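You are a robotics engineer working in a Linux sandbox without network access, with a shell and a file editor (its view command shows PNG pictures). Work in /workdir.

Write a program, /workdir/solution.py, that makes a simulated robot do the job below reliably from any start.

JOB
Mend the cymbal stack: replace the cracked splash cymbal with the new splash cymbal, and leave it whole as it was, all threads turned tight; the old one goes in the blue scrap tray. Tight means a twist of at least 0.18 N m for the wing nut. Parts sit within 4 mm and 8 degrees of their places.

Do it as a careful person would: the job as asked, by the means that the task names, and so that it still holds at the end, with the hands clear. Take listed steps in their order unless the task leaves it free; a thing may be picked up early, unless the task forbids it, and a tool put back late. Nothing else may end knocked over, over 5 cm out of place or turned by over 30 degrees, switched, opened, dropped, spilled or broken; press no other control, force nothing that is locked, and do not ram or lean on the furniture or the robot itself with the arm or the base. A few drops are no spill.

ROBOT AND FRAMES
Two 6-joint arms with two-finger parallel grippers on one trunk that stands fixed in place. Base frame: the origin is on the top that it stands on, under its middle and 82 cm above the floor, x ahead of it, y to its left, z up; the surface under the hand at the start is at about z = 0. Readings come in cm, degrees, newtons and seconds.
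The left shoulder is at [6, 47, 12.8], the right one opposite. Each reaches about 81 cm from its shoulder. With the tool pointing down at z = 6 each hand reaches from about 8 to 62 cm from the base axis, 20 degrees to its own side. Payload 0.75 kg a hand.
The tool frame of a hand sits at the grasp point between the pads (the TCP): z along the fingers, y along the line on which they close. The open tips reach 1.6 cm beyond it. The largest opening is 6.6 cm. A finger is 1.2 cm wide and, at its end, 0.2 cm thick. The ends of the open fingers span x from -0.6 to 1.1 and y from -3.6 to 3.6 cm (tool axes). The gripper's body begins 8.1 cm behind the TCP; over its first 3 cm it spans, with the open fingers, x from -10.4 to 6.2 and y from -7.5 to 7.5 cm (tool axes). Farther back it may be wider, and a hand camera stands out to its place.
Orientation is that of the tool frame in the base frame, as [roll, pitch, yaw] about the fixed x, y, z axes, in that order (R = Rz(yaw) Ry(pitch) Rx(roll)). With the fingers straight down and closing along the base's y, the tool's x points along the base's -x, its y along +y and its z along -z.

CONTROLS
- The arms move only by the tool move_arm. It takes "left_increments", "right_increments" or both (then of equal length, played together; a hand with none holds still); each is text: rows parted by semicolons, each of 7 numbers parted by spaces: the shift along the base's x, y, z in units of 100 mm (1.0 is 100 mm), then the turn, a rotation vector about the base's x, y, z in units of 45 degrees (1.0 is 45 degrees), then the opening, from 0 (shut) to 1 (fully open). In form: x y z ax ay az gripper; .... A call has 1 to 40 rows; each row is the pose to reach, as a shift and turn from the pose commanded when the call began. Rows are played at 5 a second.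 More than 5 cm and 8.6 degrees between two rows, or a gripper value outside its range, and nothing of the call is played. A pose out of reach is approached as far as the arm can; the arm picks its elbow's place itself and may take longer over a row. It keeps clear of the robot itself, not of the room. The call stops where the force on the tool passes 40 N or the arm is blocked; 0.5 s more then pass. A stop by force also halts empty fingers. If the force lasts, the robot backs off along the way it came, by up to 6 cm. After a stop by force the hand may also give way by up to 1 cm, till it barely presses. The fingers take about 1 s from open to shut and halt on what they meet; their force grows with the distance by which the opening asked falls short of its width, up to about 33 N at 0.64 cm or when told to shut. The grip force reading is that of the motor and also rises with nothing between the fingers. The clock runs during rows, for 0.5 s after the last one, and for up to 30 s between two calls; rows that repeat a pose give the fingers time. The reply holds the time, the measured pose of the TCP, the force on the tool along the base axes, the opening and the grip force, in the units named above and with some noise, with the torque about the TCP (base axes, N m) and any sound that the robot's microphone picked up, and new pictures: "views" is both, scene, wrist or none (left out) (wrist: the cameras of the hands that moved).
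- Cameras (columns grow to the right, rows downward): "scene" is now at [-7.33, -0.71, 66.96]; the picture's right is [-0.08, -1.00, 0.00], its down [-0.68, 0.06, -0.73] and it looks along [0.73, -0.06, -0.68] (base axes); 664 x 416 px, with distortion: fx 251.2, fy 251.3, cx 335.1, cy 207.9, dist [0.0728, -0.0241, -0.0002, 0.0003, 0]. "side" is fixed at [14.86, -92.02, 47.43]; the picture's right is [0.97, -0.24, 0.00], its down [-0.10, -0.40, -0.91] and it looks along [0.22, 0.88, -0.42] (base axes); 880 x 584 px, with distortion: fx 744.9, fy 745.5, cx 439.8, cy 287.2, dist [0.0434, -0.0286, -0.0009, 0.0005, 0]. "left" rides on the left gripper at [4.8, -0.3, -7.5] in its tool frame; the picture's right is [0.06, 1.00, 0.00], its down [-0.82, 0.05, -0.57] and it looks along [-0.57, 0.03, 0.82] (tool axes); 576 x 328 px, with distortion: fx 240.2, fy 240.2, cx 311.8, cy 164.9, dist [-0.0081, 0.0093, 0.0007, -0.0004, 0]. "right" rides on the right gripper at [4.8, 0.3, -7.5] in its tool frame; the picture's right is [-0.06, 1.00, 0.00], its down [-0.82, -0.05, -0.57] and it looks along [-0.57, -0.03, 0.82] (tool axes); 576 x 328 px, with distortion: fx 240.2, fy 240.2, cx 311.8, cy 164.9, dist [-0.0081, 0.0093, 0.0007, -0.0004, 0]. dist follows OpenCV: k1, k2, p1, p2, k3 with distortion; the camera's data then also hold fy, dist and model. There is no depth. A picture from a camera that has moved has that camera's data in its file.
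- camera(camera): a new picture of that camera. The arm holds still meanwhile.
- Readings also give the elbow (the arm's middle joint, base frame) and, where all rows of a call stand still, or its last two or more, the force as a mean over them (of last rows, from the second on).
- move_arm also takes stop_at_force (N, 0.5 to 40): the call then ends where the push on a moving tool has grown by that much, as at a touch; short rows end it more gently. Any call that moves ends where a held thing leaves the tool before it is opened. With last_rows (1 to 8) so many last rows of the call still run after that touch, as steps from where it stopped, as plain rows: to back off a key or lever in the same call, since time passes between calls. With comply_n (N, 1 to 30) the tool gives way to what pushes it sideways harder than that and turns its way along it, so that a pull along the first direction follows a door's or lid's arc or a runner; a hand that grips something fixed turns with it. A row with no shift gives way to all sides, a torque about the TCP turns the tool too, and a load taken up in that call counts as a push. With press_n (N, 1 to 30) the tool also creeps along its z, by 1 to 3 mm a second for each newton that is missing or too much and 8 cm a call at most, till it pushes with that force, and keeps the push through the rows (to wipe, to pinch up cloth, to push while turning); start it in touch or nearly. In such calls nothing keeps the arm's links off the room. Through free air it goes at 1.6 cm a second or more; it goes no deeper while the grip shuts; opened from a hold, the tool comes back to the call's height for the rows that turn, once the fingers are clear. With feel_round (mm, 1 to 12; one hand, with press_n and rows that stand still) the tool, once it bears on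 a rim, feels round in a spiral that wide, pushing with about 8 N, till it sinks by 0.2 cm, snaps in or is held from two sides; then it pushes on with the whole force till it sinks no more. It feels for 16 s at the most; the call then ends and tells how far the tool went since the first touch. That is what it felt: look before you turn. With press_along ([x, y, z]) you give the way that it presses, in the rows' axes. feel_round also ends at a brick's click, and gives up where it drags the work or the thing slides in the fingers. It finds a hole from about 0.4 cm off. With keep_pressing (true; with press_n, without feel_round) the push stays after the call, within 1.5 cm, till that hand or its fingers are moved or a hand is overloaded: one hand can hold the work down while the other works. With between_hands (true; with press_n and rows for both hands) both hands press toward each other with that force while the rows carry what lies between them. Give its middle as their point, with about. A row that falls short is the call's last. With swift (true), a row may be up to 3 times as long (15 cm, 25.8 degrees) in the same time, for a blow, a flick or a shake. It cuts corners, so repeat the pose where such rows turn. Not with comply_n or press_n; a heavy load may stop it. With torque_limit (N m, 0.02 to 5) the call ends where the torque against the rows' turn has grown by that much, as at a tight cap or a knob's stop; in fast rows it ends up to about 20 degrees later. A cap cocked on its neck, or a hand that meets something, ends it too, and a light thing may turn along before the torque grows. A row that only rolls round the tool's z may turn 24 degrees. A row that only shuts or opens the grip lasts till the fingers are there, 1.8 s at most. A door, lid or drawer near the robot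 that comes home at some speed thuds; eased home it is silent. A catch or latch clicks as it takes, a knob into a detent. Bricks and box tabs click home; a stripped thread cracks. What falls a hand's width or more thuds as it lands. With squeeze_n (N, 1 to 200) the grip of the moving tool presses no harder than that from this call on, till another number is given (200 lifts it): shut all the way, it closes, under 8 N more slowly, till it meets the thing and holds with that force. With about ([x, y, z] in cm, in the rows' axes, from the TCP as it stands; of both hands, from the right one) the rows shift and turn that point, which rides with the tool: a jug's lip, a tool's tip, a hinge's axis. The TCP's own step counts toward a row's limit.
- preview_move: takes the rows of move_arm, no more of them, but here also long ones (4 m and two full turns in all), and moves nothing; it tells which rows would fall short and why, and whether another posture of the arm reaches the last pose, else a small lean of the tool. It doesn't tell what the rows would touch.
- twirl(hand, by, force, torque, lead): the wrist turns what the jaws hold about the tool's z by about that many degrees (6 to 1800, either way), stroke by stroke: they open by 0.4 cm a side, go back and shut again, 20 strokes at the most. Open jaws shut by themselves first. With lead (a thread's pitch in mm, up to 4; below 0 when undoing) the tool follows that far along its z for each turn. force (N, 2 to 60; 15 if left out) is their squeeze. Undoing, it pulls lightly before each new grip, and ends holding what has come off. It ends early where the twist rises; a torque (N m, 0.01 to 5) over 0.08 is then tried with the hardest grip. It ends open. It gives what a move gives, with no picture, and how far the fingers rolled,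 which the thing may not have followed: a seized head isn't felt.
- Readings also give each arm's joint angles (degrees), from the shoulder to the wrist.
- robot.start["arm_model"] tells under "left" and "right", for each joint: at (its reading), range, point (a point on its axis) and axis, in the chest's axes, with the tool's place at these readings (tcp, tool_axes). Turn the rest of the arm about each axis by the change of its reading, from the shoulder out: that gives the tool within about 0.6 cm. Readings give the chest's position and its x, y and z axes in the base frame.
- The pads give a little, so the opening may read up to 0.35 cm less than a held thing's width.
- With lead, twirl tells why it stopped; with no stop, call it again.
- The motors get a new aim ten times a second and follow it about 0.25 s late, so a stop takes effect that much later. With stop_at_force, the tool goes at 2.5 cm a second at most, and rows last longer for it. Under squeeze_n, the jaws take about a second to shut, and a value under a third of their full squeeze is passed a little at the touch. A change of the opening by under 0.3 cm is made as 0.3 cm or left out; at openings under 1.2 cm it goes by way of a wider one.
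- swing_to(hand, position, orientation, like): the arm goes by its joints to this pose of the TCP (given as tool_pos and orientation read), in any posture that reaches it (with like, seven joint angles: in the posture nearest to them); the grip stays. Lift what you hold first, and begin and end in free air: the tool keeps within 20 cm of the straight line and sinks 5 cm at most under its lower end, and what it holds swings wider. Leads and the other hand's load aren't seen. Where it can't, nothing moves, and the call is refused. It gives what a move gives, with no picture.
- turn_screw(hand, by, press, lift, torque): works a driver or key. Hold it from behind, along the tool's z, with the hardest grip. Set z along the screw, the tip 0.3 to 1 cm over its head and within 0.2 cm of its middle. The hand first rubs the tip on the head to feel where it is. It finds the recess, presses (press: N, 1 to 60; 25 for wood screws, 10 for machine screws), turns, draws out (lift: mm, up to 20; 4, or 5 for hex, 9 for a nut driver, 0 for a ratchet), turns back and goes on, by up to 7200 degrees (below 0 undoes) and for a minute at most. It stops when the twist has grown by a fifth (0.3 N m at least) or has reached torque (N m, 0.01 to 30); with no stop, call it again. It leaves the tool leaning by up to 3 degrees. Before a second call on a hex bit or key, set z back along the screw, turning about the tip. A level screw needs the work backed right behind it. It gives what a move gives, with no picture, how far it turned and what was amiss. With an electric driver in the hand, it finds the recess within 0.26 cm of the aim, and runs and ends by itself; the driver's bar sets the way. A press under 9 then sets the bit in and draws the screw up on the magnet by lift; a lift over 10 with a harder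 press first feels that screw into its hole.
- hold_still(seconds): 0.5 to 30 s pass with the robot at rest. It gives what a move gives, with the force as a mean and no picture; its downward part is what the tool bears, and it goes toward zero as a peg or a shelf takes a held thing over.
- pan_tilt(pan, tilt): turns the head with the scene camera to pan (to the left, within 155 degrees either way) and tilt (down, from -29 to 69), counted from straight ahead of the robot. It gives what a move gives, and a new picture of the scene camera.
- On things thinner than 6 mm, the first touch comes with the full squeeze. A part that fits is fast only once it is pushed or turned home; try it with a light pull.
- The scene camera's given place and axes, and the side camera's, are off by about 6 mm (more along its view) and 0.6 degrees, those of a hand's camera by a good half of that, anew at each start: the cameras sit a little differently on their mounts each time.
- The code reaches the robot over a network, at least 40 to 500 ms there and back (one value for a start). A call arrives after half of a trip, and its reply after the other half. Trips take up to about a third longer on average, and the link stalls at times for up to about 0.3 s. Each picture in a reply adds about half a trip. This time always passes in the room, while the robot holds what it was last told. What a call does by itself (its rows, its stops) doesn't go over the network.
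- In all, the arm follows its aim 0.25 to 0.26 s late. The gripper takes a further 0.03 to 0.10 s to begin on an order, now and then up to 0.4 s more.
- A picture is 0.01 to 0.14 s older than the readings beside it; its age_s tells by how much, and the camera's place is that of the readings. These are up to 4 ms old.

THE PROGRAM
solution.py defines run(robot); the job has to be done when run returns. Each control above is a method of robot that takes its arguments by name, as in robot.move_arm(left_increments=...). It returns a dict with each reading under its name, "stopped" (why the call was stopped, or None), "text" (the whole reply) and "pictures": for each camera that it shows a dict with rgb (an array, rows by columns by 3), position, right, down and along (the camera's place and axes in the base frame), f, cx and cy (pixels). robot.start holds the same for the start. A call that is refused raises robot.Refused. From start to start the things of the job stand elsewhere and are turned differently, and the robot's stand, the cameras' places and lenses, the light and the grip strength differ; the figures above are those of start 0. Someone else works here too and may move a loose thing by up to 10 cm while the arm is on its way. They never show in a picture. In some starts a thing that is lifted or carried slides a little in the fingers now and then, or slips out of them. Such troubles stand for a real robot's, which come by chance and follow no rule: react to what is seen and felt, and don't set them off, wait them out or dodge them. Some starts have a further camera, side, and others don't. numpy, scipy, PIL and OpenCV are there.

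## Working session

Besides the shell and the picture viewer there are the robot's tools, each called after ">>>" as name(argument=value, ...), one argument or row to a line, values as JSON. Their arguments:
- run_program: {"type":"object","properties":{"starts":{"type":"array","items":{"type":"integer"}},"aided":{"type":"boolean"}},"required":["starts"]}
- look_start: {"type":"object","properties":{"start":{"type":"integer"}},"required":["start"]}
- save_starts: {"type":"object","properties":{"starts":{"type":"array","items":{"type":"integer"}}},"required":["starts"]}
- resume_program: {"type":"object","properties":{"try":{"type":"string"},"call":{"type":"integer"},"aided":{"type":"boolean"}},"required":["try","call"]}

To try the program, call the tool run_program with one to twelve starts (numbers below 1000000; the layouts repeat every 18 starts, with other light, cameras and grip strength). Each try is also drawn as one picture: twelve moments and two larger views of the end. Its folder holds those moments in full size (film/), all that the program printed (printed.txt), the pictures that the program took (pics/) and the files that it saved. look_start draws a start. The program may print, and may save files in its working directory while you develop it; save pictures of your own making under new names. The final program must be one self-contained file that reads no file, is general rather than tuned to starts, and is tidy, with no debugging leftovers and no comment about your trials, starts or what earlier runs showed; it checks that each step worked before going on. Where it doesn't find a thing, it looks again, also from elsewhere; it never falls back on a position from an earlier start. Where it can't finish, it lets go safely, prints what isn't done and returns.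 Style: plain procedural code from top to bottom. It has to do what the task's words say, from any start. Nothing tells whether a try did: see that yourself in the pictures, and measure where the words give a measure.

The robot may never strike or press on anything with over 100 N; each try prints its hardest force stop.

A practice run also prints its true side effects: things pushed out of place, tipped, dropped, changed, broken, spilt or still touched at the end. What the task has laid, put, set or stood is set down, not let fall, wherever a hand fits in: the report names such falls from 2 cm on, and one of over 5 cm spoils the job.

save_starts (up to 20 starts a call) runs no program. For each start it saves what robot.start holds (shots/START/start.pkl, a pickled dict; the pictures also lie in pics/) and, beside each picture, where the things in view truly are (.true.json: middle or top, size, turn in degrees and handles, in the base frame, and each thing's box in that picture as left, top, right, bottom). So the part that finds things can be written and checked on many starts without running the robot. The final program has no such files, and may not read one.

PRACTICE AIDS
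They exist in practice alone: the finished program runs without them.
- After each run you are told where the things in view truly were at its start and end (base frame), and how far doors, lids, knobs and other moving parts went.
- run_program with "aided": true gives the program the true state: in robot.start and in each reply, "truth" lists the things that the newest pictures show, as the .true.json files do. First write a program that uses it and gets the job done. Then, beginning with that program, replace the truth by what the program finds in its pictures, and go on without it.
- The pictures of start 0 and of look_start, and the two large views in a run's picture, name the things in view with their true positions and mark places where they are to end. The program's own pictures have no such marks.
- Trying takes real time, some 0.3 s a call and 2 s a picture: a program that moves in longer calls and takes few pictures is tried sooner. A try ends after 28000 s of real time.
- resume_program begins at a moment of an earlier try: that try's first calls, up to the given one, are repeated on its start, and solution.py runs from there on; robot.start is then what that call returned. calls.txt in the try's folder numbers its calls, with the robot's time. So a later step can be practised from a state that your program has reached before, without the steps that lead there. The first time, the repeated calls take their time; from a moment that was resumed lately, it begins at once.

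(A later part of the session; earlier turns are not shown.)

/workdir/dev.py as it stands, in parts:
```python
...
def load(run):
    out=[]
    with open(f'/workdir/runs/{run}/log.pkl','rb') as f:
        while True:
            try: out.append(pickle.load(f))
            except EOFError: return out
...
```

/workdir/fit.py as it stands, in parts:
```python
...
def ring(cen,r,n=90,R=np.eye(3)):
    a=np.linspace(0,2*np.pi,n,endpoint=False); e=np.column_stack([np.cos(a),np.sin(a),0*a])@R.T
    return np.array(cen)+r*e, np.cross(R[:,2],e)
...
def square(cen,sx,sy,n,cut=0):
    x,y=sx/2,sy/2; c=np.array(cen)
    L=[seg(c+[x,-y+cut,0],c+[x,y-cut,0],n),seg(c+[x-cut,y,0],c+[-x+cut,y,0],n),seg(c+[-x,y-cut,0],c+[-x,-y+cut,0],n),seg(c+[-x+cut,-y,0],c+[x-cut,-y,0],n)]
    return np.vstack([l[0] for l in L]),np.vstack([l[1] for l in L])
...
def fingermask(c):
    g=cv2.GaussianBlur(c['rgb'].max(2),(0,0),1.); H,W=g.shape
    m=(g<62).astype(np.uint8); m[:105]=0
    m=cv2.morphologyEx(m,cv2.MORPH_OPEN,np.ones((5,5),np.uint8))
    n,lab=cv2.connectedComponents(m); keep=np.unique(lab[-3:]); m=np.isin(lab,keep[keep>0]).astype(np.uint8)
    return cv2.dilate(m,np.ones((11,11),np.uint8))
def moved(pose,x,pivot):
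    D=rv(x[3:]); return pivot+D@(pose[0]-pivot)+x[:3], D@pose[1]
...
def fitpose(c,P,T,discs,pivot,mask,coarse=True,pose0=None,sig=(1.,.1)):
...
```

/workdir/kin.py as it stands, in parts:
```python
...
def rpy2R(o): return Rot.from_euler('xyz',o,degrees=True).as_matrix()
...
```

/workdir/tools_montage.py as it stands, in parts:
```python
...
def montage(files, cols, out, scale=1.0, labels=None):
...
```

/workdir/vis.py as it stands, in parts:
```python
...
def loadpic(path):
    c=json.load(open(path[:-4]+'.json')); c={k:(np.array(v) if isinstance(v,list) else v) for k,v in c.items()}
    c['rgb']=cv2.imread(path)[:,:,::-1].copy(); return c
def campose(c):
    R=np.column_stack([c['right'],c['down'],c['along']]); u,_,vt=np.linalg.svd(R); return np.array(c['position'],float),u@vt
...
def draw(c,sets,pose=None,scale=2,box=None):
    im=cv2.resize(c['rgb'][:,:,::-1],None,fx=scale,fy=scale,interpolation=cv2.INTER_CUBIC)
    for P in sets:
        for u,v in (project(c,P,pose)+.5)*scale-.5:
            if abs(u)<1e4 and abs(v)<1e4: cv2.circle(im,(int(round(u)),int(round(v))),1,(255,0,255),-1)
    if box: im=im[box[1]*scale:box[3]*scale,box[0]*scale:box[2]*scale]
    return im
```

>>> run_program(
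  starts=[4,10,17],
  aided=true,
)

```text
start 4: the program ran to its end; ended at 157 s after 105 calls; force stops 0; side effects: none; picture: runs/004_start4/film.png
truly, at the start (base frame, cm): new splash cymbal middle [29.3, 26.0, 5.4], turned -90.0 degrees; bell cymbal middle [28.3, 0.0, 10.0], turned -90.0 degrees; wing nut middle [28.3, 0.0, 12.4], turned -90.0 degrees; cracked splash cymbal middle [28.3, 0.0, 7.2], turned -90.0 degrees; scrap top [25.8, -25.0, 1.2], turned -90.0 degrees; cymbal stand middle [28.3, 0.0, 6.9], turned -90.0 degrees; cymbal leaflet middle [52.8, 3.2, 13.3], turned -92.0 degrees; cymbal board middle [25.8, -0.5, 3.8], turned -90.0 degrees; blue scrap tray middle [25.8, -25.0, 2.2], turned -90.0 degrees
truly, at the end (base frame, cm): new splash cymbal middle [29.3, 26.0, 5.4], turned -90.0 degrees; bell cymbal middle [28.3, 0.0, 10.0], turned -90.0 degrees; wing nut middle [28.3, 0.0, 12.4], turned -90.0 degrees; cracked splash cymbal middle [28.3, 0.0, 7.2], turned -90.0 degrees; scrap top [25.8, -25.0, 1.2], turned -90.0 degrees; blue scrap tray middle [25.8, -25.0, 2.2], turned -90.0 degrees
 T [0.08, -0.04, 0.01] w 6.6 0.0 
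70  right [37.79, -11.43, 27.99] [-162.7, -55.5, 93.3] q [ 27.6  15.2  77.5  57.4  85.5 101.2] F [-8.3, -4.4, -3.4] T [-0.08, -0.12, -0.12] w 6.6 0.2 
72  right [28.32, -3.69, 20.27] [163.7, 8.1, -127.6] q [56.4 18.9 71.  15.9 81.2  1.5] F [-5.3, -7.5, -3.0] T [-0.18, 0.21, 0.03] w 6.6 0.1 
74  right [21.92, -17.74, 24.15] [142.7, -1.5, -171.0] q [ 43.6 -20.  115.8  34.   66.2  26. ] F [5.6, 4.2, 2.5] T [-0.21, 0.09, 0.16] w 6.6 0.1 
76  right [22.21, -12.09, 30.57] [132.4, -34.6, 135.9] q [ 59.  -26.1 117.4  21.1  35.  107.4] F [3.4, 3.5, 2.0] T [-0.18, 0.15, 0.1] w 6.6 0.1 
78  right [23.41, -20.75, 19.78] [-162.2, 31.3, -103.2] q [ 62.9 -28.7 130.1 -14.5  45.2  -1.8] F [3.6, 6.4, 0.0] T [0.23, -0.01, 0.02] w 6.6 0.2 
80  right [35.4, -12.2, 31.11] [-171.7, 3.1, -76.8] q [ 51.   17.8  50.   -2.7 103.7 -52.9] F [-7.0, -8.4, -6.8] T [0.17, -0.21, -0.02] w 6.6 0.1 
82  right [27.07, -13.5, 32.08] [158.3, -12.1, -179.3] q [46.3  2.5 72.6 23.6 96.4 52.3] F [7.2, 7.1, 4.9] T [-0.17, 0.14, 0.15] w 6.6 0.0 
84  right [22.68, -7.07, 33.73] [165.0, -7.1, 177.4] q [ 61.4  11.7  54.9  13.1 102.4  68.9] F [-4.9, -8.5, -8.7] T [0.29, -0.05, 0.02] w 6.6 0.0 
86  right [30.07, -12.12, 23.08] [146.7, -31.9, -167.4] q [36.6 15.7 79.7 43.4 96.5 34.2] F [0.4, -0.2, 3.0] T [-0.19, 0.09, 0.18] w 6.6 0.0 
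88  right [30.5, -4.19, 32.67] [-163.8, -10.3, -51.0] q [ 66.8  29.8  28.8 -17.6 110.5 -71.5] F [-5.4, -12.7, -8.3] T [0.24, -0.05, 0.1] w 6.6 0.1 
90  right [26.08, -3.47, 33.23] [-160.6, -23.2, -11.8] q [  73.4   11.4   60.1  -20.1   86.  -101.5] F [3.9, 11.5, 7.0] T [-0.2, 0.15, -0.1] w 6.6 0.0 
92  right [24.61, -2.24, 28.19] [162.6, 1.5, -104.3] q [ 60.4  36.3  26.2  19.8 119.3  -6.1] F [2.6, 3.8, 4.2] T [-0.25, 0.01, 0.06] w 6.6 0.0 
94  right [32.42, -10.97, 23.19] [156.4, 2.3, -150.4] q [44.  10.5 78.9 22.5 82.8 12.5] F [9.1, 7.5, 2.8] T [-0.19, 0.09, 0.1] w 6.6 0.0 
96  right [27.54, -8.57, 22.04] [170.4, -8.9, 156.3] q [56.  10.2 79.3 10.5 82.6 79.8] F [-3.2, -4.7, -2.0] T [0.2, -0.05, -0.03] w 6.6 0.1 
98  right [28.3, -8.48, 20.38] [160.9, -32.5, 117.7] q [ 51.3  -2.4 105.4  26.9  48.  106.1] F [4.9, 6.5, 0.6] T [-0.23, 0.05, 0.13] w 6.6 0.2 
100  right [19.92, -0.52, 34.4] [173.4, -20.8, 85.1] q [ 74.5  16.3  48.   -2.8  94.1 169.8] F [-2.8, -9.4, -8.8] T [0.25, -0.01, 0.03] w 6.6 0.1 
102  right [27.56, -8.46, 29.05] [174.6, -20.5, 118.7] q [ 53.6   7.4  71.3  16.2  87.4 117.1] F [6.4, 8.7, 4.5] T [-0.26, 0.08, 0.05] w 6.6 0.1

start 10: the program ran to its end; ended at 196 s after 104 calls; force stops 0; side effects: none; picture: runs/004_start10/film.png
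truly, at the start (base frame, cm): new splash cymbal middle [34.3, 21.0, 5.4], turned -90.0 degrees; bell cymbal middle [33.3, -5.0, 10.0], turned -90.0 degrees; wing nut middle [33.3, -5.0, 12.4], turned -90.0 degrees; cracked splash cymbal middle [33.3, -5.0, 7.2], turned -90.0 degrees; scrap top [30.8, -30.0, 1.2], turned -90.0 degrees; cymbal stand middle [33.3, -5.0, 6.9], turned -90.0 degrees; blue scrap tray middle [30.8, -30.0, 2.2], turned -90.0 degrees; cymbal board middle [30.8, -5.5, 3.8], turned -90.0 degrees; cymbal leaflet middle [56.6, -2.9, 13.3], turned -91.0 degrees
truly, at the end (base frame, cm): new splash cymbal middle [34.3, 21.0, 5.4], turned -90.0 degrees; bell cymbal middle [33.3, -5.0, 10.0], turned -90.0 degrees; wing nut middle [33.3, -5.0, 12.4], turned -90.0 degrees; cracked splash cymbal middle [33.3, -5.0, 7.2], turned -90.0 degrees; scrap top [30.8, -30.0, 1.2], turned -90.0 degrees; blue scrap tray middle [30.8, -30.0, 2.2], turned -90.0 degrees; cymbal stand middle [33.3, -5.0, 6.9], turned -90.0 degrees
.0 
68  right [28.6, -22.91, 24.98] [-151.4, 16.3, -64.4] q [ 43.9 -25.7 116.8   5.7  56.7 -69.2] F [4.2, 5.0, 4.9] T [-0.2, 0.09, 0.0] w 6.6 0.0 
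70  right [23.75, -20.92, 19.38] [-159.1, 32.1, -102.4] q [ 64.2 -29.  132.  -19.8  43.2   3.1] F [3.3, 6.6, 2.7] T [-0.21, 0.15, -0.08] w 6.6 0.1 
72  right [35.31, -12.13, 31.1] [-172.2, 3.6, -77.0] q [ 50.8  17.8  50.1  -2.  103.7 -52.6] F [-7.0, -8.9, -7.6] T [0.11, -0.2, -0.01] w 6.6 0.1 
74  right [27.05, -13.45, 32.18] [158.9, -11.6, -179.8] q [46.7  2.6 72.1 22.8 96.6 53. ] F [6.9, 7.5, 7.0] T [-0.24, 0.11, 0.1] w 6.6 0.0 
76  right [30.06, -20.16, 29.77] [180.0, -35.0, 97.7] q [ 31.1 -11.2  96.   32.2  81.1 112.3] F [6.6, 4.6, 3.3] T [-0.19, 0.1, 0.12] w 6.6 0.1 
78  right [35.07, -5.04, 21.27] [156.0, -24.8, 141.6] q [45.8 14.2 80.8 28.1 64.1 81.7] F [-5.7, -6.4, -2.7] T [-0.13, 0.17, 0.07] w 6.6 0.1 
80  right [24.7, -17.17, 25.19] [-152.6, 26.8, -117.4] q [ 75.7 -15.1 109.5 -35.   69.9  27.5] F [3.9, 6.8, 2.4] T [0.22, 0.06, 0.15] w 6.6 0.0 
82  right [28.77, -11.48, 31.51] [-176.6, -13.6, -42.3] q [ 63.9  16.4  52.2 -15.1 111.3 -79.8] F [-4.4, -10.4, -8.3] T [0.16, -0.17, 0.03] w 6.6 0.0 
84  right [30.7, -4.72, 33.04] [-162.3, -10.2, -51.1] q [ 66.5  26.5  34.1 -17.7 107.2 -71.1] F [-4.4, -11.8, -8.4] T [-0.14, 0.15, -0.01] w 6.6 0.0 
86  right [41.48, -21.78, 19.1] [-173.4, 39.0, -83.7] q [ 20.    3.6 101.6  40.5  63.  -89.2] F [7.9, 2.3, 1.1] T [-0.1, 0.09, 0.09] w 6.6 0.0 
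89  right [22.1, -12.43, 31.67] [172.6, -36.7, 64.0] q [  71.   -17.2   99.   -12.9   63.1 -168.4] F [0.4, 1.7, -3.5] T [-0.06, 0.11, -0.03] w 6.6 0.0 
91  right [35.42, -8.71, 30.0] [-170.3, -11.0, -29.9] q [ 56.7  21.6  47.2 -10.4 100.5 -97.3] F [-7.1, -11.1, -8.8] T [0.16, -0.16, 0.05] w 6.6 0.1 
93  right [29.8, -14.19, 30.67] [-156.5, -19.5, -19.1] q [  60.5   -8.1   89.3  -14.    71.9 -103.3] F [4.3, 7.8, 5.7] T [-0.16, 0.14, -0.04] w 6.6 0.0 
95  right [26.38, -14.92, 31.48] [-156.8, -3.9, -83.0] q [ 69.1  -0.9  77.6 -22.3  95.  -32.3] F [-2.1, -7.4, -5.8] T [0.18, -0.04, 0.1] w 6.6 0.0 
97  right [44.74, -8.34, 24.48] [-171.7, 22.7, -52.5] q [ 36.9  37.6  33.3  22.8  99.6 -83.2] F [-3.6, -1.9, -0.8] T [-0.2, 0.12, 0.01] w 6.6 0.1 
99  right [36.89, -17.17, 24.57] [175.1, 14.0, -58.8] q [ 37.3  16.2  66.3  14.7 100.7 -82.2] F [10.0, 8.1, 4.3] T [0.18, -0.12, -0.04] w 6.6 0.0 
101  right [34.41, -14.54, 27.09] [168.0, 21.5, -73.9] q [ 37.9  16.   63.8  24.8 102.7 -65.5] F [4.0, 3.1, -0.2] T [-0.1, 0.02, 0.04] w 6.6 0.0

start 17: the program ran to its end; ended at 177 s after 106 calls; force stops 0; side effects: none; picture: runs/004_start17/film.png
truly, at the start (base frame, cm): new splash cymbal middle [34.3, 31.0, 5.4], turned -90.0 degrees; bell cymbal middle [33.3, 5.0, 10.0], turned -90.0 degrees; wing nut middle [33.3, 5.0, 12.4], turned -90.0 degrees; cracked splash cymbal middle [33.3, 5.0, 7.2], turned -90.0 degrees; scrap top [30.8, -20.0, 1.2], turned -90.0 degrees; blue scrap tray middle [30.8, -20.0, 2.2], turned -90.0 degrees; cymbal stand middle [33.3, 5.0, 6.9], turned -90.0 degrees; cymbal board middle [30.8, 4.5, 3.8], turned -90.0 degrees; cymbal leaflet middle [56.4, 4.2, 13.3], turned -90.0 degrees
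truly, at the end (base frame, cm): new splash cymbal middle [34.3, 31.0, 5.4], turned -90.0 degrees; bell cymbal middle [33.3, 5.0, 10.0], turned -90.0 degrees; wing nut middle [33.3, 5.0, 12.4], turned -90.0 degrees; cracked splash cymbal middle [33.3, 5.0, 7.2], turned -90.0 degrees; scrap top [30.8, -20.0, 1.2], turned -90.0 degrees; blue scrap tray middle [30.8, -20.0, 2.2], turned -90.0 degrees
0.1 
70  right [26.67, -13.38, 23.95] [-128.4, -18.3, -29.2] q [ 66.3 -21.1 125.1 -34.8  28.3 -69.7] F [-1.7, -0.7, 3.0] T [-0.15, 0.0, -0.1] w 6.61 0.1 
72  right [35.22, -12.54, 30.19] [172.7, 1.3, -133.3] q [ 46.5  22.8  43.8   7.9 111.9   2.6] F [-7.5, -8.1, -7.4] T [0.09, -0.2, -0.06] w 6.61 0.1 
74  right [27.55, -5.39, 29.11] [-177.2, 8.4, -162.5] q [ 66.1  24.2  44.1  -8.6 108.1  45.9] F [1.5, 2.4, 4.4] T [-0.16, 0.17, 0.06] w 6.61 0.1 
76  right [36.77, -0.87, 25.24] [162.8, -34.6, 148.5] q [43.8 34.7 42.1 36.9 92.  85.7] F [-11.8, -10.1, -5.1] T [-0.02, -0.11, -0.03] w 6.61 0.0 
78  right [24.75, -10.02, 25.37] [118.4, 18.4, -176.1] q [ 48.6 -16.9 124.   67.2  34.3 -11.7] F [5.4, 4.7, 2.2] T [-0.06, 0.01, 0.2] w 6.61 0.1 
81  right [30.39, -12.13, 30.07] [-151.1, -23.2, -14.2] q [  60.6   -8.7   93.4  -13.6   61.2 -108.4] F [-2.5, -4.5, -3.8] T [0.03, 0.03, 0.02] w 6.61 0.1 
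83  right [28.23, -3.56, 20.32] [165.1, 8.7, -127.6] q [57.2 18.6 71.3 14.3 80.5  2.4] F [-5.2, -9.4, -4.2] T [0.14, -0.2, -0.03] w 6.61 0.0 
85  right [37.64, -10.84, 22.83] [144.8, -4.1, -157.3] q [35.  19.  71.3 35.3 86.2 12.2] F [-1.1, -1.8, 0.9] T [0.06, -0.24, -0.11] w 6.61 0.0 
87  right [33.69, -9.5, 20.15] [163.0, 5.6, -165.4] q [48.9 11.3 82.3 11.4 72.5 31.3] F [7.7, 7.5, 3.2] T [-0.06, 0.17, 0.06] w 6.61 0.0 
89  right [27.08, -2.03, 19.64] [-160.7, 33.6, -105.1] q [ 71.9   6.4  96.3 -25.1  45.7  15.4] F [3.0, 9.9, 1.8] T [-0.16, 0.12, -0.14] w 6.61 0.0 
91  right [32.61, 0.4, 24.3] [143.8, -12.0, -149.0] q [ 47.7  40.3  33.6  38.9 102.1  30.3] F [-10.4, -11.1, -6.2] T [0.09, -0.19, -0.15] w 6.61 0.1 
93  right [20.21, -8.59, 28.75] [134.8, -7.4, 140.3] q [ 76.  -16.6 107.6 -18.1  46.2 126.2] F [2.6, 6.9, 3.0] T [-0.21, 0.16, -0.07] w 6.61 0.1 
95  right [44.05, -5.56, 29.25] [-156.9, -33.1, 52.9] q [ 36.9  26.8  48.3  31.5  80.5 158.7] F [-8.4, -7.5, -5.8] T [-0.01, -0.19, -0.07] w 6.61 0.0 
97  right [43.88, -7.04, 23.25] [-148.5, -23.6, 56.7] q [ 33.6  34.3  46.8  37.9  90.6 153.4] F [-9.8, -5.9, -3.6] T [0.01, -0.16, -0.16] w 6.61 0.1 
99  right [18.97, -6.7, 27.85] [171.5, 2.9, 172.6] q [72.8  7.5 71.3 -1.3 92.3 79.7] F [2.4, 6.1, 2.3] T [0.25, 0.03, 0.04] w 6.61 0.0 
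101  right [38.35, -5.89, 33.27] [159.7, -33.8, 111.0] q [ 44.3  12.8  61.6  21.   72.7 119.2] F [-6.8, -6.2, -5.2] T [-0.23, 0.07, 0.06] w 6.61 0.0 
103  right [26.77, -15.6, 25.26] [-152.7, -57.5, 42.8] q [ 42.2 -25.2 130.1  60.1  32.5 124. ] F [5.1, 4.3, 1.7] T [-0.13, 0.08, 0.19] w 6.61 0.1
```

```bash
cd /workdir; cat > t2.py <<'E'
from fit import *; from dev import *; import sys
np.set_printoptions(precision=2,suppress=True,linewidth=200)
def items(run):
    L=load(run); st=L[0][3]; cnt={}; fs={h:sorted(glob.glob(f'runs/{run}/pics/*_{h}.png')) for h in('left','right','scene','side')}
    out=[]
    for n,name,kw,r in L:
        if 'right_tool_pos' in r: prev,last=(last if n else r),r
        for h in r.get('pictures',{}):
            k=cnt.get(h,0); cnt[h]=k+1; out.append((n,h,fs[h][k],last,prev,r['pictures'][h]))
    return st,out
if __name__=='__main__':
  for run in sys.argv[1:]:
    st,its=items(run); S=np.array([t for t in st['truth'] if t['name']=='wing nut'][0]['centre']); S[2]=0
    cur=[ring(S+[0,0,9.15],7,120),ring(S+[0,0,6.15],10,120),ring(S+[1,26,4.25],10),square(S+[-2.5,-25,3.6],23.5,23.5,20,2),square(S+[-2.5,-.5,.8],28,74,30),ring(S+[0,0,11.3],1.6,30)]
    P=np.vstack([c[0] for c in cur]);T=np.vstack([c[1] for c in cur])
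    discs=[(S+[0,0,9.15],7),(S+[0,0,6.15],10),(S+[1,26,4.25],10),(S+[-2.5,-25,3.6],13),(S+[0,0,10.8],2.)]
    res=[]
    for n,h,f,last,prev,_ in its:
        if h not in('left','right'): continue
        c=loadpic(f); tcp=np.array(last[h+'_tool_pos'])
        x,pose,C,good,m=fitpose(c,P,T,discs,tcp,fingermask(c))
        res.append(dict(n=n,h=h,f=f,last=last,prev=prev,x=x,C=C,good=good,m=m))
    pickle.dump((st,res),open(f'v/{run}.pkl','wb'))
    print(run,np.array([r['good'] for r in res]))
E
python3 t2.py 004_start4 004_start10 004_start17
cat > t3.py <<'E'
from fit import *; from dev import *; import sys
np.set_printoptions(precision=2,suppress=True,linewidth=200)
def cross(v): return np.array([[0,-v[2],v[1]],[v[2],0,-v[0]],[-v[1],v[0],0]])
def grav(a,q):
    p,R,P,A=a.fk(q,True)
    masses=[(1,.8,(P[1]+P[2])/2+.3*(P[2]-P[1])),(2,.32,(P[2]+P[3])/2),(3,.41,(P[3]+P[4])/2),(4,.11,(P[4]+P[5])/2),(5,.6,p+R@[-2,0,-10.5])]
    return np.array([sum(m*9.81*np.cross(c-P[j],[0,0,-1])@A[j]/100 for k,m,c in masses if k>=j) for j in range(6)])
def design(a,r,which):
    h=r['h']; q=np.array(r['last'][h+'_joint angles'])[a.idx]; J=a.jac(q)*np.pi/180; R=rpy2R(r['last'][h+'_orientation']); g=grav(a,q)
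    qp=np.array(r['prev'][h+'_joint angles'])[a.idx]
    Z=np.zeros((3,3)); B=[];s=[]
    B.append(J); s+=[4]*6
    B.append(np.block([[R,-R@cross([4.8,0,-7.5])*-1*np.pi/180],[Z,R*np.pi/180]])); s+=[.35]*3+[.4]*3
    if 'base' in which: B.append(np.vstack([np.eye(3),Z])); s+=[.5]*3
    if 'flex' in which: B.append(J*g); s+=[1]*6
    if 'lash' in which: B.append(J*np.tanh(g/.05)); s+=[1]*6
    if 'dir' in which: B.append(J*np.tanh((q-qp)/2)); s+=[1]*6
    if 'gain' in which: B.append(J*np.radians(q-[50,10,80,0,80,0])); s+=[1]*6
    if 'sin' in which: B+=[J*np.sin(np.radians(q)),J*np.cos(np.radians(q))]; s+=[1]*12
    return np.hstack(B),np.array(s)
if __name__=='__main__':
 for which in [[],['base'],['base','flex'],['base','lash'],['base','dir'],['base','gain'],['base','flex','lash','dir','gain']]:
  print(which)
  for run in ['004_start4','004_start10','004_start17']:
    st,res=pickle.load(open(f'v/{run}.pkl','rb'))
    for h in('left','right'):
        a=Arm(st,h); rs=[r for r in res if r['h']==h and r['good']>.75]
        D=[design(a,r,which) for r in rs]; s=D[0][1]; w=np.ones(len(rs))
        Ws=[np.linalg.inv(r['C']+np.diag([.03**2]*3+[.001**2]*3)) for r in rs]
        for it in range(8):
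            H=np.diag(1/s**2)+sum(wi*d[0].T@W@d[0] for d,W,wi in zip(D,Ws,w)); th=np.linalg.solve(H,sum(wi*d[0].T@W@r['x'] for d,W,r,wi in zip(D,Ws,rs,w)))
            E=np.array([r['x']-d[0]@th for d,r in zip(D,rs)]); chi=np.array([e@W@e for e,W in zip(E,Ws)]); w=1/(1+chi/(3*np.median(chi)))
        print('  ',h[0],len(rs),'chi %.1f'%np.median(chi),'pos %.2f'%np.median(np.linalg.norm(E[:,:3],axis=1)),'ang %.2f'%np.degrees(np.median(np.linalg.norm(E[:,3:],axis=1))),th if len(which)!=5 else th[12:])
E
python3 t3.py
```

```text
004_start4 [0.88 0.87 0.85 0.83 0.8  0.89 0.85 0.83 0.84 0.93 0.84 0.91 0.88 0.86 0.88 0.83 0.79 0.73 0.92 0.89 0.82 0.84 0.85 0.84 0.85 0.85 0.83 0.94 0.92 0.89 0.88 0.8  0.88 0.88 0.83 0.88 0.86 0.67 0.91
 0.94 0.94 0.83 0.91 0.9  0.92 0.83 0.86 0.89 0.88 0.88]
004_start10 [0.95 0.89 0.88 0.83 0.89 0.9  0.84 0.86 0.88 0.88 0.92 0.8  0.83 0.83 0.89 0.84 0.86 0.83 0.77 0.79 0.88 0.83 0.94 0.84 0.87 0.88 0.9  0.89 0.94 0.84 0.91 0.93 0.91 0.92 0.85 0.92 0.86 0.9  0.96
 0.87 0.89 0.93 0.91 0.91 0.94 0.94 0.95 0.89 0.89 0.87]
004_start17 [0.91 0.91 0.94 0.85 0.85 0.89 0.9  0.91 0.9  0.83 0.9  0.89 0.85 0.91 0.87 0.89 0.9  0.81 0.86 0.81 0.86 0.81 0.87 0.94 0.88 0.9  0.9  0.86 0.89 0.92 0.7  0.92 0.89 0.85 0.92 0.94 0.91 0.79 0.86
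 0.8  0.83 0.83 0.72 0.94 0.88 0.94 0.88 0.86 0.93 0.87]
[]
   l 24 chi 11.2 pos 0.27 ang 0.69 [ 0.12 -0.17  0.3   0.03 -0.6  -2.04  0.25  0.05 -0.11 -0.04 -0.21  0.02]
   r 24 chi 8.8 pos 0.28 ang 0.75 [ 1.99  1.03 -0.79 -4.44 -0.44  2.63  0.11 -0.17  0.3   0.   -0.57  0.06]
   l 25 chi 41.2 pos 0.41 ang 0.82 [-0.8  -0.81  0.69  4.28 -2.49  1.79  0.44  0.33 -0.58  0.42 -0.02 -0.06]
   r 25 chi 16.1 pos 0.23 ang 0.46 [-1.19 -0.67  0.88  3.68 -1.24 -1.04  0.2   0.2  -0.3  -0.17 -0.4  -0.03]
   l 25 chi 2.4 pos 0.12 ang 0.32 [-0.58  0.08 -0.04  1.39  0.38  0.7  -0.11 -0.04 -0.31  0.14 -0.6  -0.01]
   r 23 chi 3.7 pos 0.15 ang 0.43 [ 0.26  0.3  -0.2  -0.3  -0.3   2.08  0.19  0.31 -0.33 -0.1  -0.18 -0.01]
['base']
   l 24 chi 8.3 pos 0.27 ang 0.70 [ 0.06 -0.12  0.13  0.03 -0.59 -2.06  0.21  0.02 -0.11 -0.09 -0.15  0.02 -0.11  0.07 -0.06]
   r 24 chi 5.4 pos 0.15 ang 0.53 [ 1.28  1.16 -0.98 -4.5  -0.3   2.05  0.06 -0.19  0.24  0.08 -0.5   0.05 -0.62  0.33 -0.01]
   l 25 chi 11.6 pos 0.31 ang 0.76 [-0.78 -0.18 -0.34  4.19 -2.59  1.83  0.32  0.26 -0.34  0.34  0.06 -0.05 -0.5   0.68 -0.08]
   r 25 chi 4.1 pos 0.16 ang 0.40 [-1.17 -0.29  0.15  3.7  -1.28 -1.01  0.06  0.25 -0.11 -0.07 -0.23 -0.03 -0.3  -0.44 -0.01]
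   l 25 chi 2.2 pos 0.11 ang 0.31 [-0.57  0.16 -0.02  1.41  0.32  0.71 -0.12 -0.04 -0.27  0.13 -0.59 -0.01 -0.01  0.04  0.1 ]
   r 23 chi 2.9 pos 0.15 ang 0.42 [ 0.2   0.41 -0.24 -0.3  -0.37  2.05  0.16  0.32 -0.28 -0.09 -0.14 -0.02 -0.1  -0.07  0.11]
['base', 'flex']
   l 24 chi 8.0 pos 0.27 ang 0.69 [ 0.05  0.    0.2   0.04 -0.57 -2.06  0.21  0.02 -0.12 -0.09 -0.15  0.02 -0.12  0.07 -0.08  0.   -0.01 -0.03 -0.04 -0.08 -0.18]
   r 24 chi 5.2 pos 0.16 ang 0.55 [ 1.28  1.01 -0.67 -4.47 -0.32  2.05  0.05 -0.2   0.28  0.08 -0.5   0.05 -0.58  0.36  0.01  0.    0.01 -0.06  0.18  0.12  0.07]
   l 25 chi 10.0 pos 0.28 ang 0.62 [-0.8  -0.08  0.03  4.17 -2.46  1.81  0.35  0.27 -0.57  0.35  0.08 -0.05 -0.49  0.59 -0.3   0.   -0.01 -0.12 -0.51 -0.56  0.08]
   r 25 chi 4.2 pos 0.16 ang 0.39 [-1.17 -0.24  0.18  3.7  -1.27 -1.    0.07  0.25 -0.13 -0.07 -0.23 -0.03 -0.3  -0.43 -0.03  0.   -0.   -0.01 -0.06 -0.13 -0.52]
   l 25 chi 2.0 pos 0.12 ang 0.30 [-0.56  0.31  0.14  1.37  0.33  0.74 -0.12 -0.04 -0.34  0.14 -0.57 -0.01 -0.02  0.06  0.03  0.   -0.02 -0.07 -0.27 -0.05  0.2 ]
   r 23 chi 2.8 pos 0.15 ang 0.42 [ 0.17  0.5  -0.76 -0.3  -0.32  2.04  0.17  0.32 -0.32 -0.09 -0.15 -0.02 -0.14 -0.07  0.09  0.    0.    0.12 -0.17 -0.16 -0.7 ]
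['base', 'lash']
   l 24 chi 8.3 pos 0.26 ang 0.72 [ 0.07 -0.15  0.15  0.04 -0.6  -2.04  0.21  0.03 -0.08 -0.07 -0.16  0.02 -0.09  0.06 -0.04  0.   -0.01  0.01  0.03  0.02 -0.06]
   r 24 chi 4.9 pos 0.15 ang 0.54 [ 1.28  1.07 -0.92 -4.51 -0.31  2.05  0.05 -0.2   0.26  0.07 -0.49  0.05 -0.62  0.33 -0.    0.    0.07 -0.06  0.01  0.02  0.03]
   l 25 chi 11.2 pos 0.29 ang 0.66 [-0.8  -0.08 -0.4   4.18 -2.52  1.81  0.33  0.26 -0.43  0.34  0.07 -0.05 -0.52  0.68 -0.15  0.   -0.   -0.03 -0.07 -0.09 -0.01]
   r 25 chi 4.1 pos 0.16 ang 0.39 [-1.17 -0.23  0.16  3.7  -1.3  -1.    0.08  0.25 -0.13 -0.07 -0.24 -0.03 -0.3  -0.44  0.01  0.   -0.01  0.01 -0.02 -0.03 -0.09]
   l 25 chi 2.1 pos 0.11 ang 0.31 [-0.58  0.17 -0.04  1.4   0.32  0.71 -0.12 -0.04 -0.29  0.13 -0.58 -0.01 -0.02  0.04  0.08  0.    0.01 -0.   -0.02 -0.    0.01]
   r 23 chi 2.7 pos 0.14 ang 0.40 [ 0.21  0.43 -0.27 -0.3  -0.27  2.09  0.18  0.32 -0.32 -0.1  -0.16 -0.02 -0.09 -0.08  0.08  0.    0.03 -0.02 -0.02 -0.1  -0.14]
['base', 'dir']
   l 24 chi 8.8 pos 0.27 ang 0.66 [ 0.07 -0.12  0.14  0.03 -0.61 -2.05  0.21  0.01 -0.09 -0.1  -0.15  0.02 -0.1   0.08 -0.05  0.01  0.02  0.02  0.01  0.01  0.07]
   r 24 chi 4.9 pos 0.15 ang 0.52 [ 1.28  1.13 -0.93 -4.5  -0.34  2.04  0.06 -0.2   0.24  0.07 -0.5   0.05 -0.62  0.34 -0.   -0.02 -0.01 -0.02 -0.02  0.01  0.03]
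   l 25 chi 11.7 pos 0.31 ang 0.71 [-0.78 -0.19 -0.35  4.19 -2.57  1.83  0.32  0.27 -0.38  0.35  0.06 -0.04 -0.5   0.65 -0.13  0.01  0.02  0.03  0.03  0.05 -0.04]
   r 25 chi 3.9 pos 0.16 ang 0.39 [-1.16 -0.32  0.18  3.69 -1.28 -1.01  0.06  0.25 -0.11 -0.07 -0.22 -0.03 -0.29 -0.43 -0.03  0.01  0.   -0.01  0.01 -0.01  0.03]
   l 25 chi 1.9 pos 0.12 ang 0.29 [-0.55  0.19 -0.09  1.4   0.34  0.75 -0.13 -0.04 -0.29  0.15 -0.58 -0.01 -0.01  0.07  0.06  0.03 -0.02 -0.01  0.06 -0.    0.02]
   r 23 chi 2.8 pos 0.15 ang 0.41 [ 0.19  0.42 -0.27 -0.3  -0.39  2.05  0.16  0.32 -0.29 -0.07 -0.16 -0.02 -0.13 -0.07  0.08  0.03  0.02  0.02  0.06  0.01 -0.  ]
['base', 'gain']
   l 24 chi 8.0 pos 0.26 ang 0.70 [ 0.07 -0.05  0.08  0.02 -0.61 -2.06  0.21  0.03 -0.13 -0.08 -0.16  0.02 -0.13  0.08 -0.07 -0.04 -0.12 -0.05  0.03  0.02 -0.01]
   r 24 chi 4.9 pos 0.15 ang 0.50 [ 1.32  1.04 -0.84 -4.51 -0.37  2.06  0.06 -0.2   0.2   0.08 -0.5   0.05 -0.58  0.37 -0.06 -0.04 -0.08 -0.11 -0.   -0.    0.02]
   l 25 chi 10.1 pos 0.27 ang 0.55 [-0.77  0.12 -0.72  4.16 -2.45  1.84  0.34  0.26 -0.55  0.33  0.02 -0.05 -0.54  0.68 -0.27 -0.21  0.09  0.23  0.19  0.33  0.04]
   r 25 chi 4.0 pos 0.16 ang 0.37 [-1.17 -0.09  0.01  3.71 -1.33 -1.01  0.06  0.25 -0.12 -0.07 -0.23 -0.03 -0.34 -0.51  0.03 -0.12 -0.01  0.09  0.02  0.11  0.01]
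   l 25 chi 1.8 pos 0.12 ang 0.31 [-0.56  0.22 -0.08  1.37  0.28  0.73 -0.11 -0.04 -0.36  0.13 -0.61 -0.01 -0.03  0.06  0.03 -0.06 -0.13 -0.06  0.14  0.03 -0.01]
   r 23 chi 2.9 pos 0.14 ang 0.43 [ 0.17  0.62 -0.45 -0.32 -0.36  2.03  0.16  0.32 -0.31 -0.07 -0.16 -0.02 -0.18 -0.11  0.11 -0.01  0.05  0.09  0.14  0.03  0.03]
['base', 'flex', 'lash', 'dir', 'gain']
   l 24 chi 7.6 pos 0.26 ang 0.67 [-0.1   0.1  -0.05  0.    0.05  0.06 -0.32 -0.31  0.08  0.   -0.02 -0.01  0.04  0.05  0.03  0.01  0.03  0.02  0.02 -0.01  0.15 -0.08 -0.45 -0.13 -0.15 -0.06 -0.08]
   r 24 chi 4.8 pos 0.15 ang 0.52 [-0.6   0.33  0.02  0.   -0.04  0.17  0.46  0.04  0.06  0.    0.08 -0.08  0.    0.02 -0.06 -0.01 -0.01 -0.02 -0.02  0.01  0.03 -0.1   0.2  -0.08  0.19  0.07  0.02]
   l 25 chi 8.4 pos 0.26 ang 0.60 [-0.51  0.61 -0.4   0.    0.08 -0.06 -0.4  -0.49 -0.19  0.   -0.02 -0.03 -0.04  0.02 -0.04  0.04 -0.   -0.02  0.02 -0.01 -0.09 -0.28 -0.43  0.13 -0.    0.21  0.08]
   r 25 chi 3.4 pos 0.17 ang 0.37 [-0.34 -0.52  0.09  0.   -0.01  0.01  0.02  0.06  0.01  0.    0.    0.   -0.01 -0.01 -0.14  0.02 -0.   -0.02  0.02 -0.03  0.02 -0.19  0.06  0.11 -0.06  0.15  0.03]
   l 25 chi 1.6 pos 0.11 ang 0.28 [-0.03  0.11  0.04  0.   -0.08 -0.01 -0.21 -0.19  0.11  0.    0.04 -0.01  0.02  0.01 -0.    0.03 -0.01 -0.01  0.06 -0.01  0.01 -0.08  0.28 -0.06  0.01 -0.06 -0.01]
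   r 23 chi 2.3 pos 0.14 ang 0.35 [-0.19 -0.18  0.15  0.    0.01  0.01  0.36 -0.12  0.14  0.    0.04 -0.03 -0.01 -0.02 -0.19  0.04  0.02 -0.    0.06  0.01 -0.   -0.14 -0.07  0.08  0.19  0.01  0.03]
```

```bash
cd /workdir; cat > t4.py <<'E'
from fit import *; from dev import *; import sys, copy
from scipy.optimize import least_squares
np.set_printoptions(precision=2,suppress=True,linewidth=220)
def predict(a,q,th,which):
    b=copy.copy(a); k=12; dq=th[:6]; base=np.zeros(3)
    if 'base' in which: base=th[k:k+3]; k+=3
    if 'tilt' in which: Rb=rv(np.radians([*th[k:k+2],0])); k+=2
    if 'pt' in which: b.pt=a.pt+th[k:k+18].reshape(6,3); k+=18
    if 'ax' in which: b.ax=np.array([rv(np.radians(v))@x for v,x in zip(th[k:k+18].reshape(6,3),a.ax)]); k+=18
    if 'sin' in which: dq=dq+th[k:k+6]*np.sin(np.radians(q))+th[k+6:k+12]*np.cos(np.radians(q)); k+=12
    p0,R0=a.fk(q); p,R=b.fk(q+dq)
    if 'sep' in which: p,_=b.fk(q+dq+th[k:k+6]); k+=6
    if 'tilt' in which: p=a.pt[0]+Rb@(p-a.pt[0]); R=Rb@R
    if 'tool' in which: R=R@rv(np.radians(th[k:k+3])); k+=3
    c=np.array([4.8,0,-7.5]); Rc=R@rv(np.radians(th[9:12])); pc=p+base+R@(c+th[6:9])-Rc@c
    return np.r_[pc-p0,Rot.from_matrix(Rc@R0.T).as_rotvec()]
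N=dict(base=[.5]*3,tilt=[1]*2,pt=[.3]*18,ax=[1]*18,sin=[1]*12,sep=[2]*6,tool=[2]*3)
for which in [['base'],['base','tilt'],['base','pt'],['base','ax'],['base','sep'],['base','tool'],['base','sin']]:
  print(which)
  for run in ['004_start4','004_start10','004_start17']:
    st,res=pickle.load(open(f'v/{run}.pkl','rb'))
    for h in('left','right'):
        a=Arm(st,h); rs=[r for r in res if r['h']==h and r['good']>.75]
        Q=[np.array(r['last'][h+'_joint angles'])[a.idx] for r in rs]
        s=np.array([4]*6+[.35]*3+[.4]*3+sum((N[k] for k in which),[]))
        Ls=[np.linalg.cholesky(np.linalg.inv(r['C']+np.diag([.03**2]*3+[.001**2]*3))).T for r in rs]
        th=np.zeros(len(s)); w=np.ones(len(rs))
        F=lambda th:np.array([predict(a,q,th,which) for q in Q])
        for it in range(4):
            f=F(th)
            if it<2: J=np.stack([(F(th+1e-3*e)-f)/1e-3 for e in np.eye(len(s))],2)
            A=np.vstack([wi*L@j for L,j,wi in zip(Ls,J,w)]+[np.diag(1/s)]); y=np.concatenate([wi*L@(r['x']-fi) for L,r,fi,wi in zip(Ls,rs,f,w)]+[-th/s])
            th=th+np.linalg.lstsq(A,y,rcond=None)[0]
            E=np.array([r['x'] for r in rs])-F(th); chi=np.array([((L@e)**2).sum() for e,L in zip(E,Ls)]); w=1/np.sqrt(1+chi/(3*np.median(chi)))
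        print('  ',h[0],'chi %.1f'%np.median(chi),'pos %.2f'%np.median(np.linalg.norm(E[:,:3],axis=1)),'ang %.2f'%np.degrees(np.median(np.linalg.norm(E[:,3:],axis=1))),th if len(th)<22 else '')
E
time python3 t4.py
```

```text
['base']
   l chi 8.3 pos 0.27 ang 0.70 [ 0.07 -0.12  0.13  0.04 -0.59 -2.06  0.21  0.02 -0.11 -0.09 -0.15  0.02 -0.1   0.07 -0.06]
   r chi 5.3 pos 0.15 ang 0.53 [ 1.27  1.15 -0.88 -4.49 -0.26  2.06  0.05 -0.19  0.29  0.08 -0.51  0.04 -0.61  0.36  0.04]
   l chi 10.9 pos 0.27 ang 0.67 [-0.81 -0.14 -0.42  4.24 -2.57  1.76  0.3   0.29 -0.34  0.34  0.08 -0.05 -0.54  0.64 -0.15]
   r chi 3.5 pos 0.16 ang 0.38 [-1.15 -0.31  0.24  3.73 -1.27 -1.    0.07  0.26 -0.07 -0.06 -0.23 -0.04 -0.27 -0.43  0.01]
   l chi 2.3 pos 0.12 ang 0.30 [-0.58  0.14  0.    1.41  0.31  0.72 -0.12 -0.05 -0.27  0.14 -0.58 -0.   -0.    0.03  0.1 ]
   r chi 2.8 pos 0.15 ang 0.42 [ 0.2   0.41 -0.24 -0.3  -0.37  2.05  0.17  0.31 -0.28 -0.09 -0.14 -0.01 -0.1  -0.07  0.11]
['base', 'tilt']
   l chi 8.4 pos 0.27 ang 0.70 [ 0.05 -0.06  0.12  0.02 -0.59 -2.08  0.21  0.01 -0.1  -0.1  -0.15  0.02 -0.12  0.06 -0.06 -0.07  0.04]
   r chi 2.5 pos 0.13 ang 0.48 [ 1.39  0.78 -0.82 -4.34 -0.24  2.23  0.03 -0.23  0.31 -0.01 -0.45  0.05 -0.44  0.27 -0.04 -0.39 -0.31]
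   l chi 7.4 pos 0.22 ang 0.62 [-0.98  0.46 -0.42  4.08 -2.6   1.52  0.29  0.28 -0.32  0.28  0.07 -0.05 -0.75  0.49 -0.05 -0.66  0.16]
   r chi 3.0 pos 0.13 ang 0.36 [-1.25 -0.28  0.24  3.68 -1.27 -1.13  0.06  0.27 -0.06 -0.01 -0.22 -0.04 -0.37 -0.36  0.07  0.12  0.24]
   l chi 2.0 pos 0.12 ang 0.31 [-0.48  0.44 -0.04  1.43  0.32  0.84 -0.11 -0.05 -0.29  0.16 -0.59 -0.    0.07  0.08  0.03 -0.17 -0.31]
   r chi 2.7 pos 0.15 ang 0.43 [ 0.19  0.55 -0.25 -0.32 -0.38  2.04  0.17  0.32 -0.28 -0.08 -0.14 -0.01 -0.11 -0.05  0.1   0.13 -0.05]
['base', 'pt']
   l chi 8.4 pos 0.24 ang 0.71 
   r chi 4.1 pos 0.14 ang 0.52 
   l chi 9.2 pos 0.26 ang 0.66 
   r chi 3.2 pos 0.14 ang 0.33 
   l chi 2.0 pos 0.11 ang 0.32 
   r chi 3.2 pos 0.14 ang 0.40 
['base', 'ax']
   l chi 8.6 pos 0.27 ang 0.71 
   r chi 2.7 pos 0.13 ang 0.44 
   l chi 5.0 pos 0.22 ang 0.54 
   r chi 2.2 pos 0.11 ang 0.33 
   l chi 1.9 pos 0.13 ang 0.29 
   r chi 2.4 pos 0.13 ang 0.40 
['base', 'sep']
   l chi 8.9 pos 0.26 ang 0.72 [ 0.1   0.02  0.08  0.03 -0.71 -2.08  0.2   0.01 -0.14 -0.09 -0.14  0.02 -0.04  0.06 -0.08  0.04 -0.07 -0.05 -0.02  0.35 -0.  ]
   r chi 4.9 pos 0.14 ang 0.53 [ 1.34  1.01 -0.7  -4.62 -0.38  2.09  0.03 -0.21  0.26  0.05 -0.46  0.04 -0.49  0.34  0.01  0.05  0.18 -0.25  0.34  0.39  0.  ]
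   l chi 7.5 pos 0.27 ang 0.69 [-0.84 -0.07 -0.37  4.42 -2.63  1.69  0.31  0.29 -0.31  0.32  0.05 -0.05 -0.79  0.52  0.14 -0.3   0.15  0.07 -0.44  0.02  0.  ]
   r chi 3.0 pos 0.13 ang 0.34 [-1.27 -0.16  0.19  3.86 -1.35 -1.13  0.05  0.29 -0.13 -0.01 -0.18 -0.04 -0.25 -0.38  0.    0.24 -0.09 -0.   -0.5   0.27 -0.  ]
   l chi 2.2 pos 0.12 ang 0.31 [-0.61  0.2  -0.01  1.43  0.25  0.68 -0.12 -0.05 -0.3   0.14 -0.57 -0.    0.05  0.04  0.05  0.15 -0.03 -0.09 -0.13  0.24 -0.  ]
   r chi 2.8 pos 0.13 ang 0.41 [ 0.14  0.48 -0.2  -0.24 -0.5   1.99  0.15  0.34 -0.32 -0.05 -0.1  -0.02 -0.07 -0.04  0.22  0.13  0.09 -0.08 -0.24  0.39 -0.  ]
['base', 'tool']
   l chi 8.3 pos 0.27 ang 0.70 [ 0.07 -0.12  0.13  0.04 -0.59 -1.65  0.19  0.02 -0.12 -0.01  0.01  0.01 -0.1   0.07 -0.06 -0.08 -0.16  0.41]
   r chi 5.3 pos 0.15 ang 0.52 [ 1.27  1.15 -0.89 -4.49 -0.26  1.66 -0.01 -0.2   0.25  0.04  0.01  0.04 -0.61  0.36  0.04  0.05 -0.52  0.41]
   l chi 10.9 pos 0.27 ang 0.67 [-0.81 -0.14 -0.42  4.24 -2.57  1.42  0.3   0.24 -0.34 -0.03  0.02 -0.04 -0.54  0.64 -0.15  0.37  0.06 -0.35]
   r chi 3.5 pos 0.16 ang 0.38 [-1.15 -0.31  0.24  3.73 -1.27 -0.81  0.04  0.26 -0.09 -0.05 -0.01 -0.04 -0.27 -0.43  0.01 -0.02 -0.23 -0.2 ]
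   l chi 2.2 pos 0.11 ang 0.30 [-0.58  0.14  0.    1.41  0.31  0.57 -0.18 -0.07 -0.31  0.02 -0.09  0.   -0.    0.03  0.1   0.12 -0.51 -0.14]
   r chi 2.8 pos 0.15 ang 0.42 [ 0.2   0.41 -0.24 -0.3  -0.37  1.64  0.15  0.32 -0.29 -0.06 -0.01 -0.02 -0.1  -0.07  0.11 -0.03 -0.13  0.41]
['base', 'sin']
   l chi 9.4 pos 0.27 ang 0.69 
   r chi 4.4 pos 0.15 ang 0.54 
   l chi 7.4 pos 0.26 ang 0.53 
   r chi 3.2 pos 0.15 ang 0.34 
   l chi 1.7 pos 0.11 ang 0.30 
   r chi 2.8 pos 0.14 ang 0.41 
real	0m12.241s
user	0m12.346s
sys	0m0.068s
```

```bash
cd /workdir; cat > t5.py <<'E'
from fit import *; from dev import *; from tools_montage import montage
st,res=pickle.load(open('v/004_start4.pkl','rb')); S=np.array([28.3,0,0])
cur=[ring(S+[0,0,9.15],7,60),ring(S+[0,0,6.15],10,60),ring(S+[1,26,4.25],10,40),square(S+[-2.5,-25,3.6],23.5,23.5,20,2),square(S+[-2.5,-.5,.8],28,74,30),ring(S+[0,0,11.3],1.6,16)]
P=np.vstack([c[0] for c in cur])
ims=[]
for r in [res[5],res[12],res[30],res[41]]:
    c=loadpic(r['f']); pose=moved(campose(c),r['x'],np.array(r['last'][r['h']+'_tool_pos']))
    ims.append(draw(c,[P],pose,2,(60,0,560,230)))
montage(ims,2,'v/a.png',1)
E
python3 t5.py
```

```text
(no output)
```

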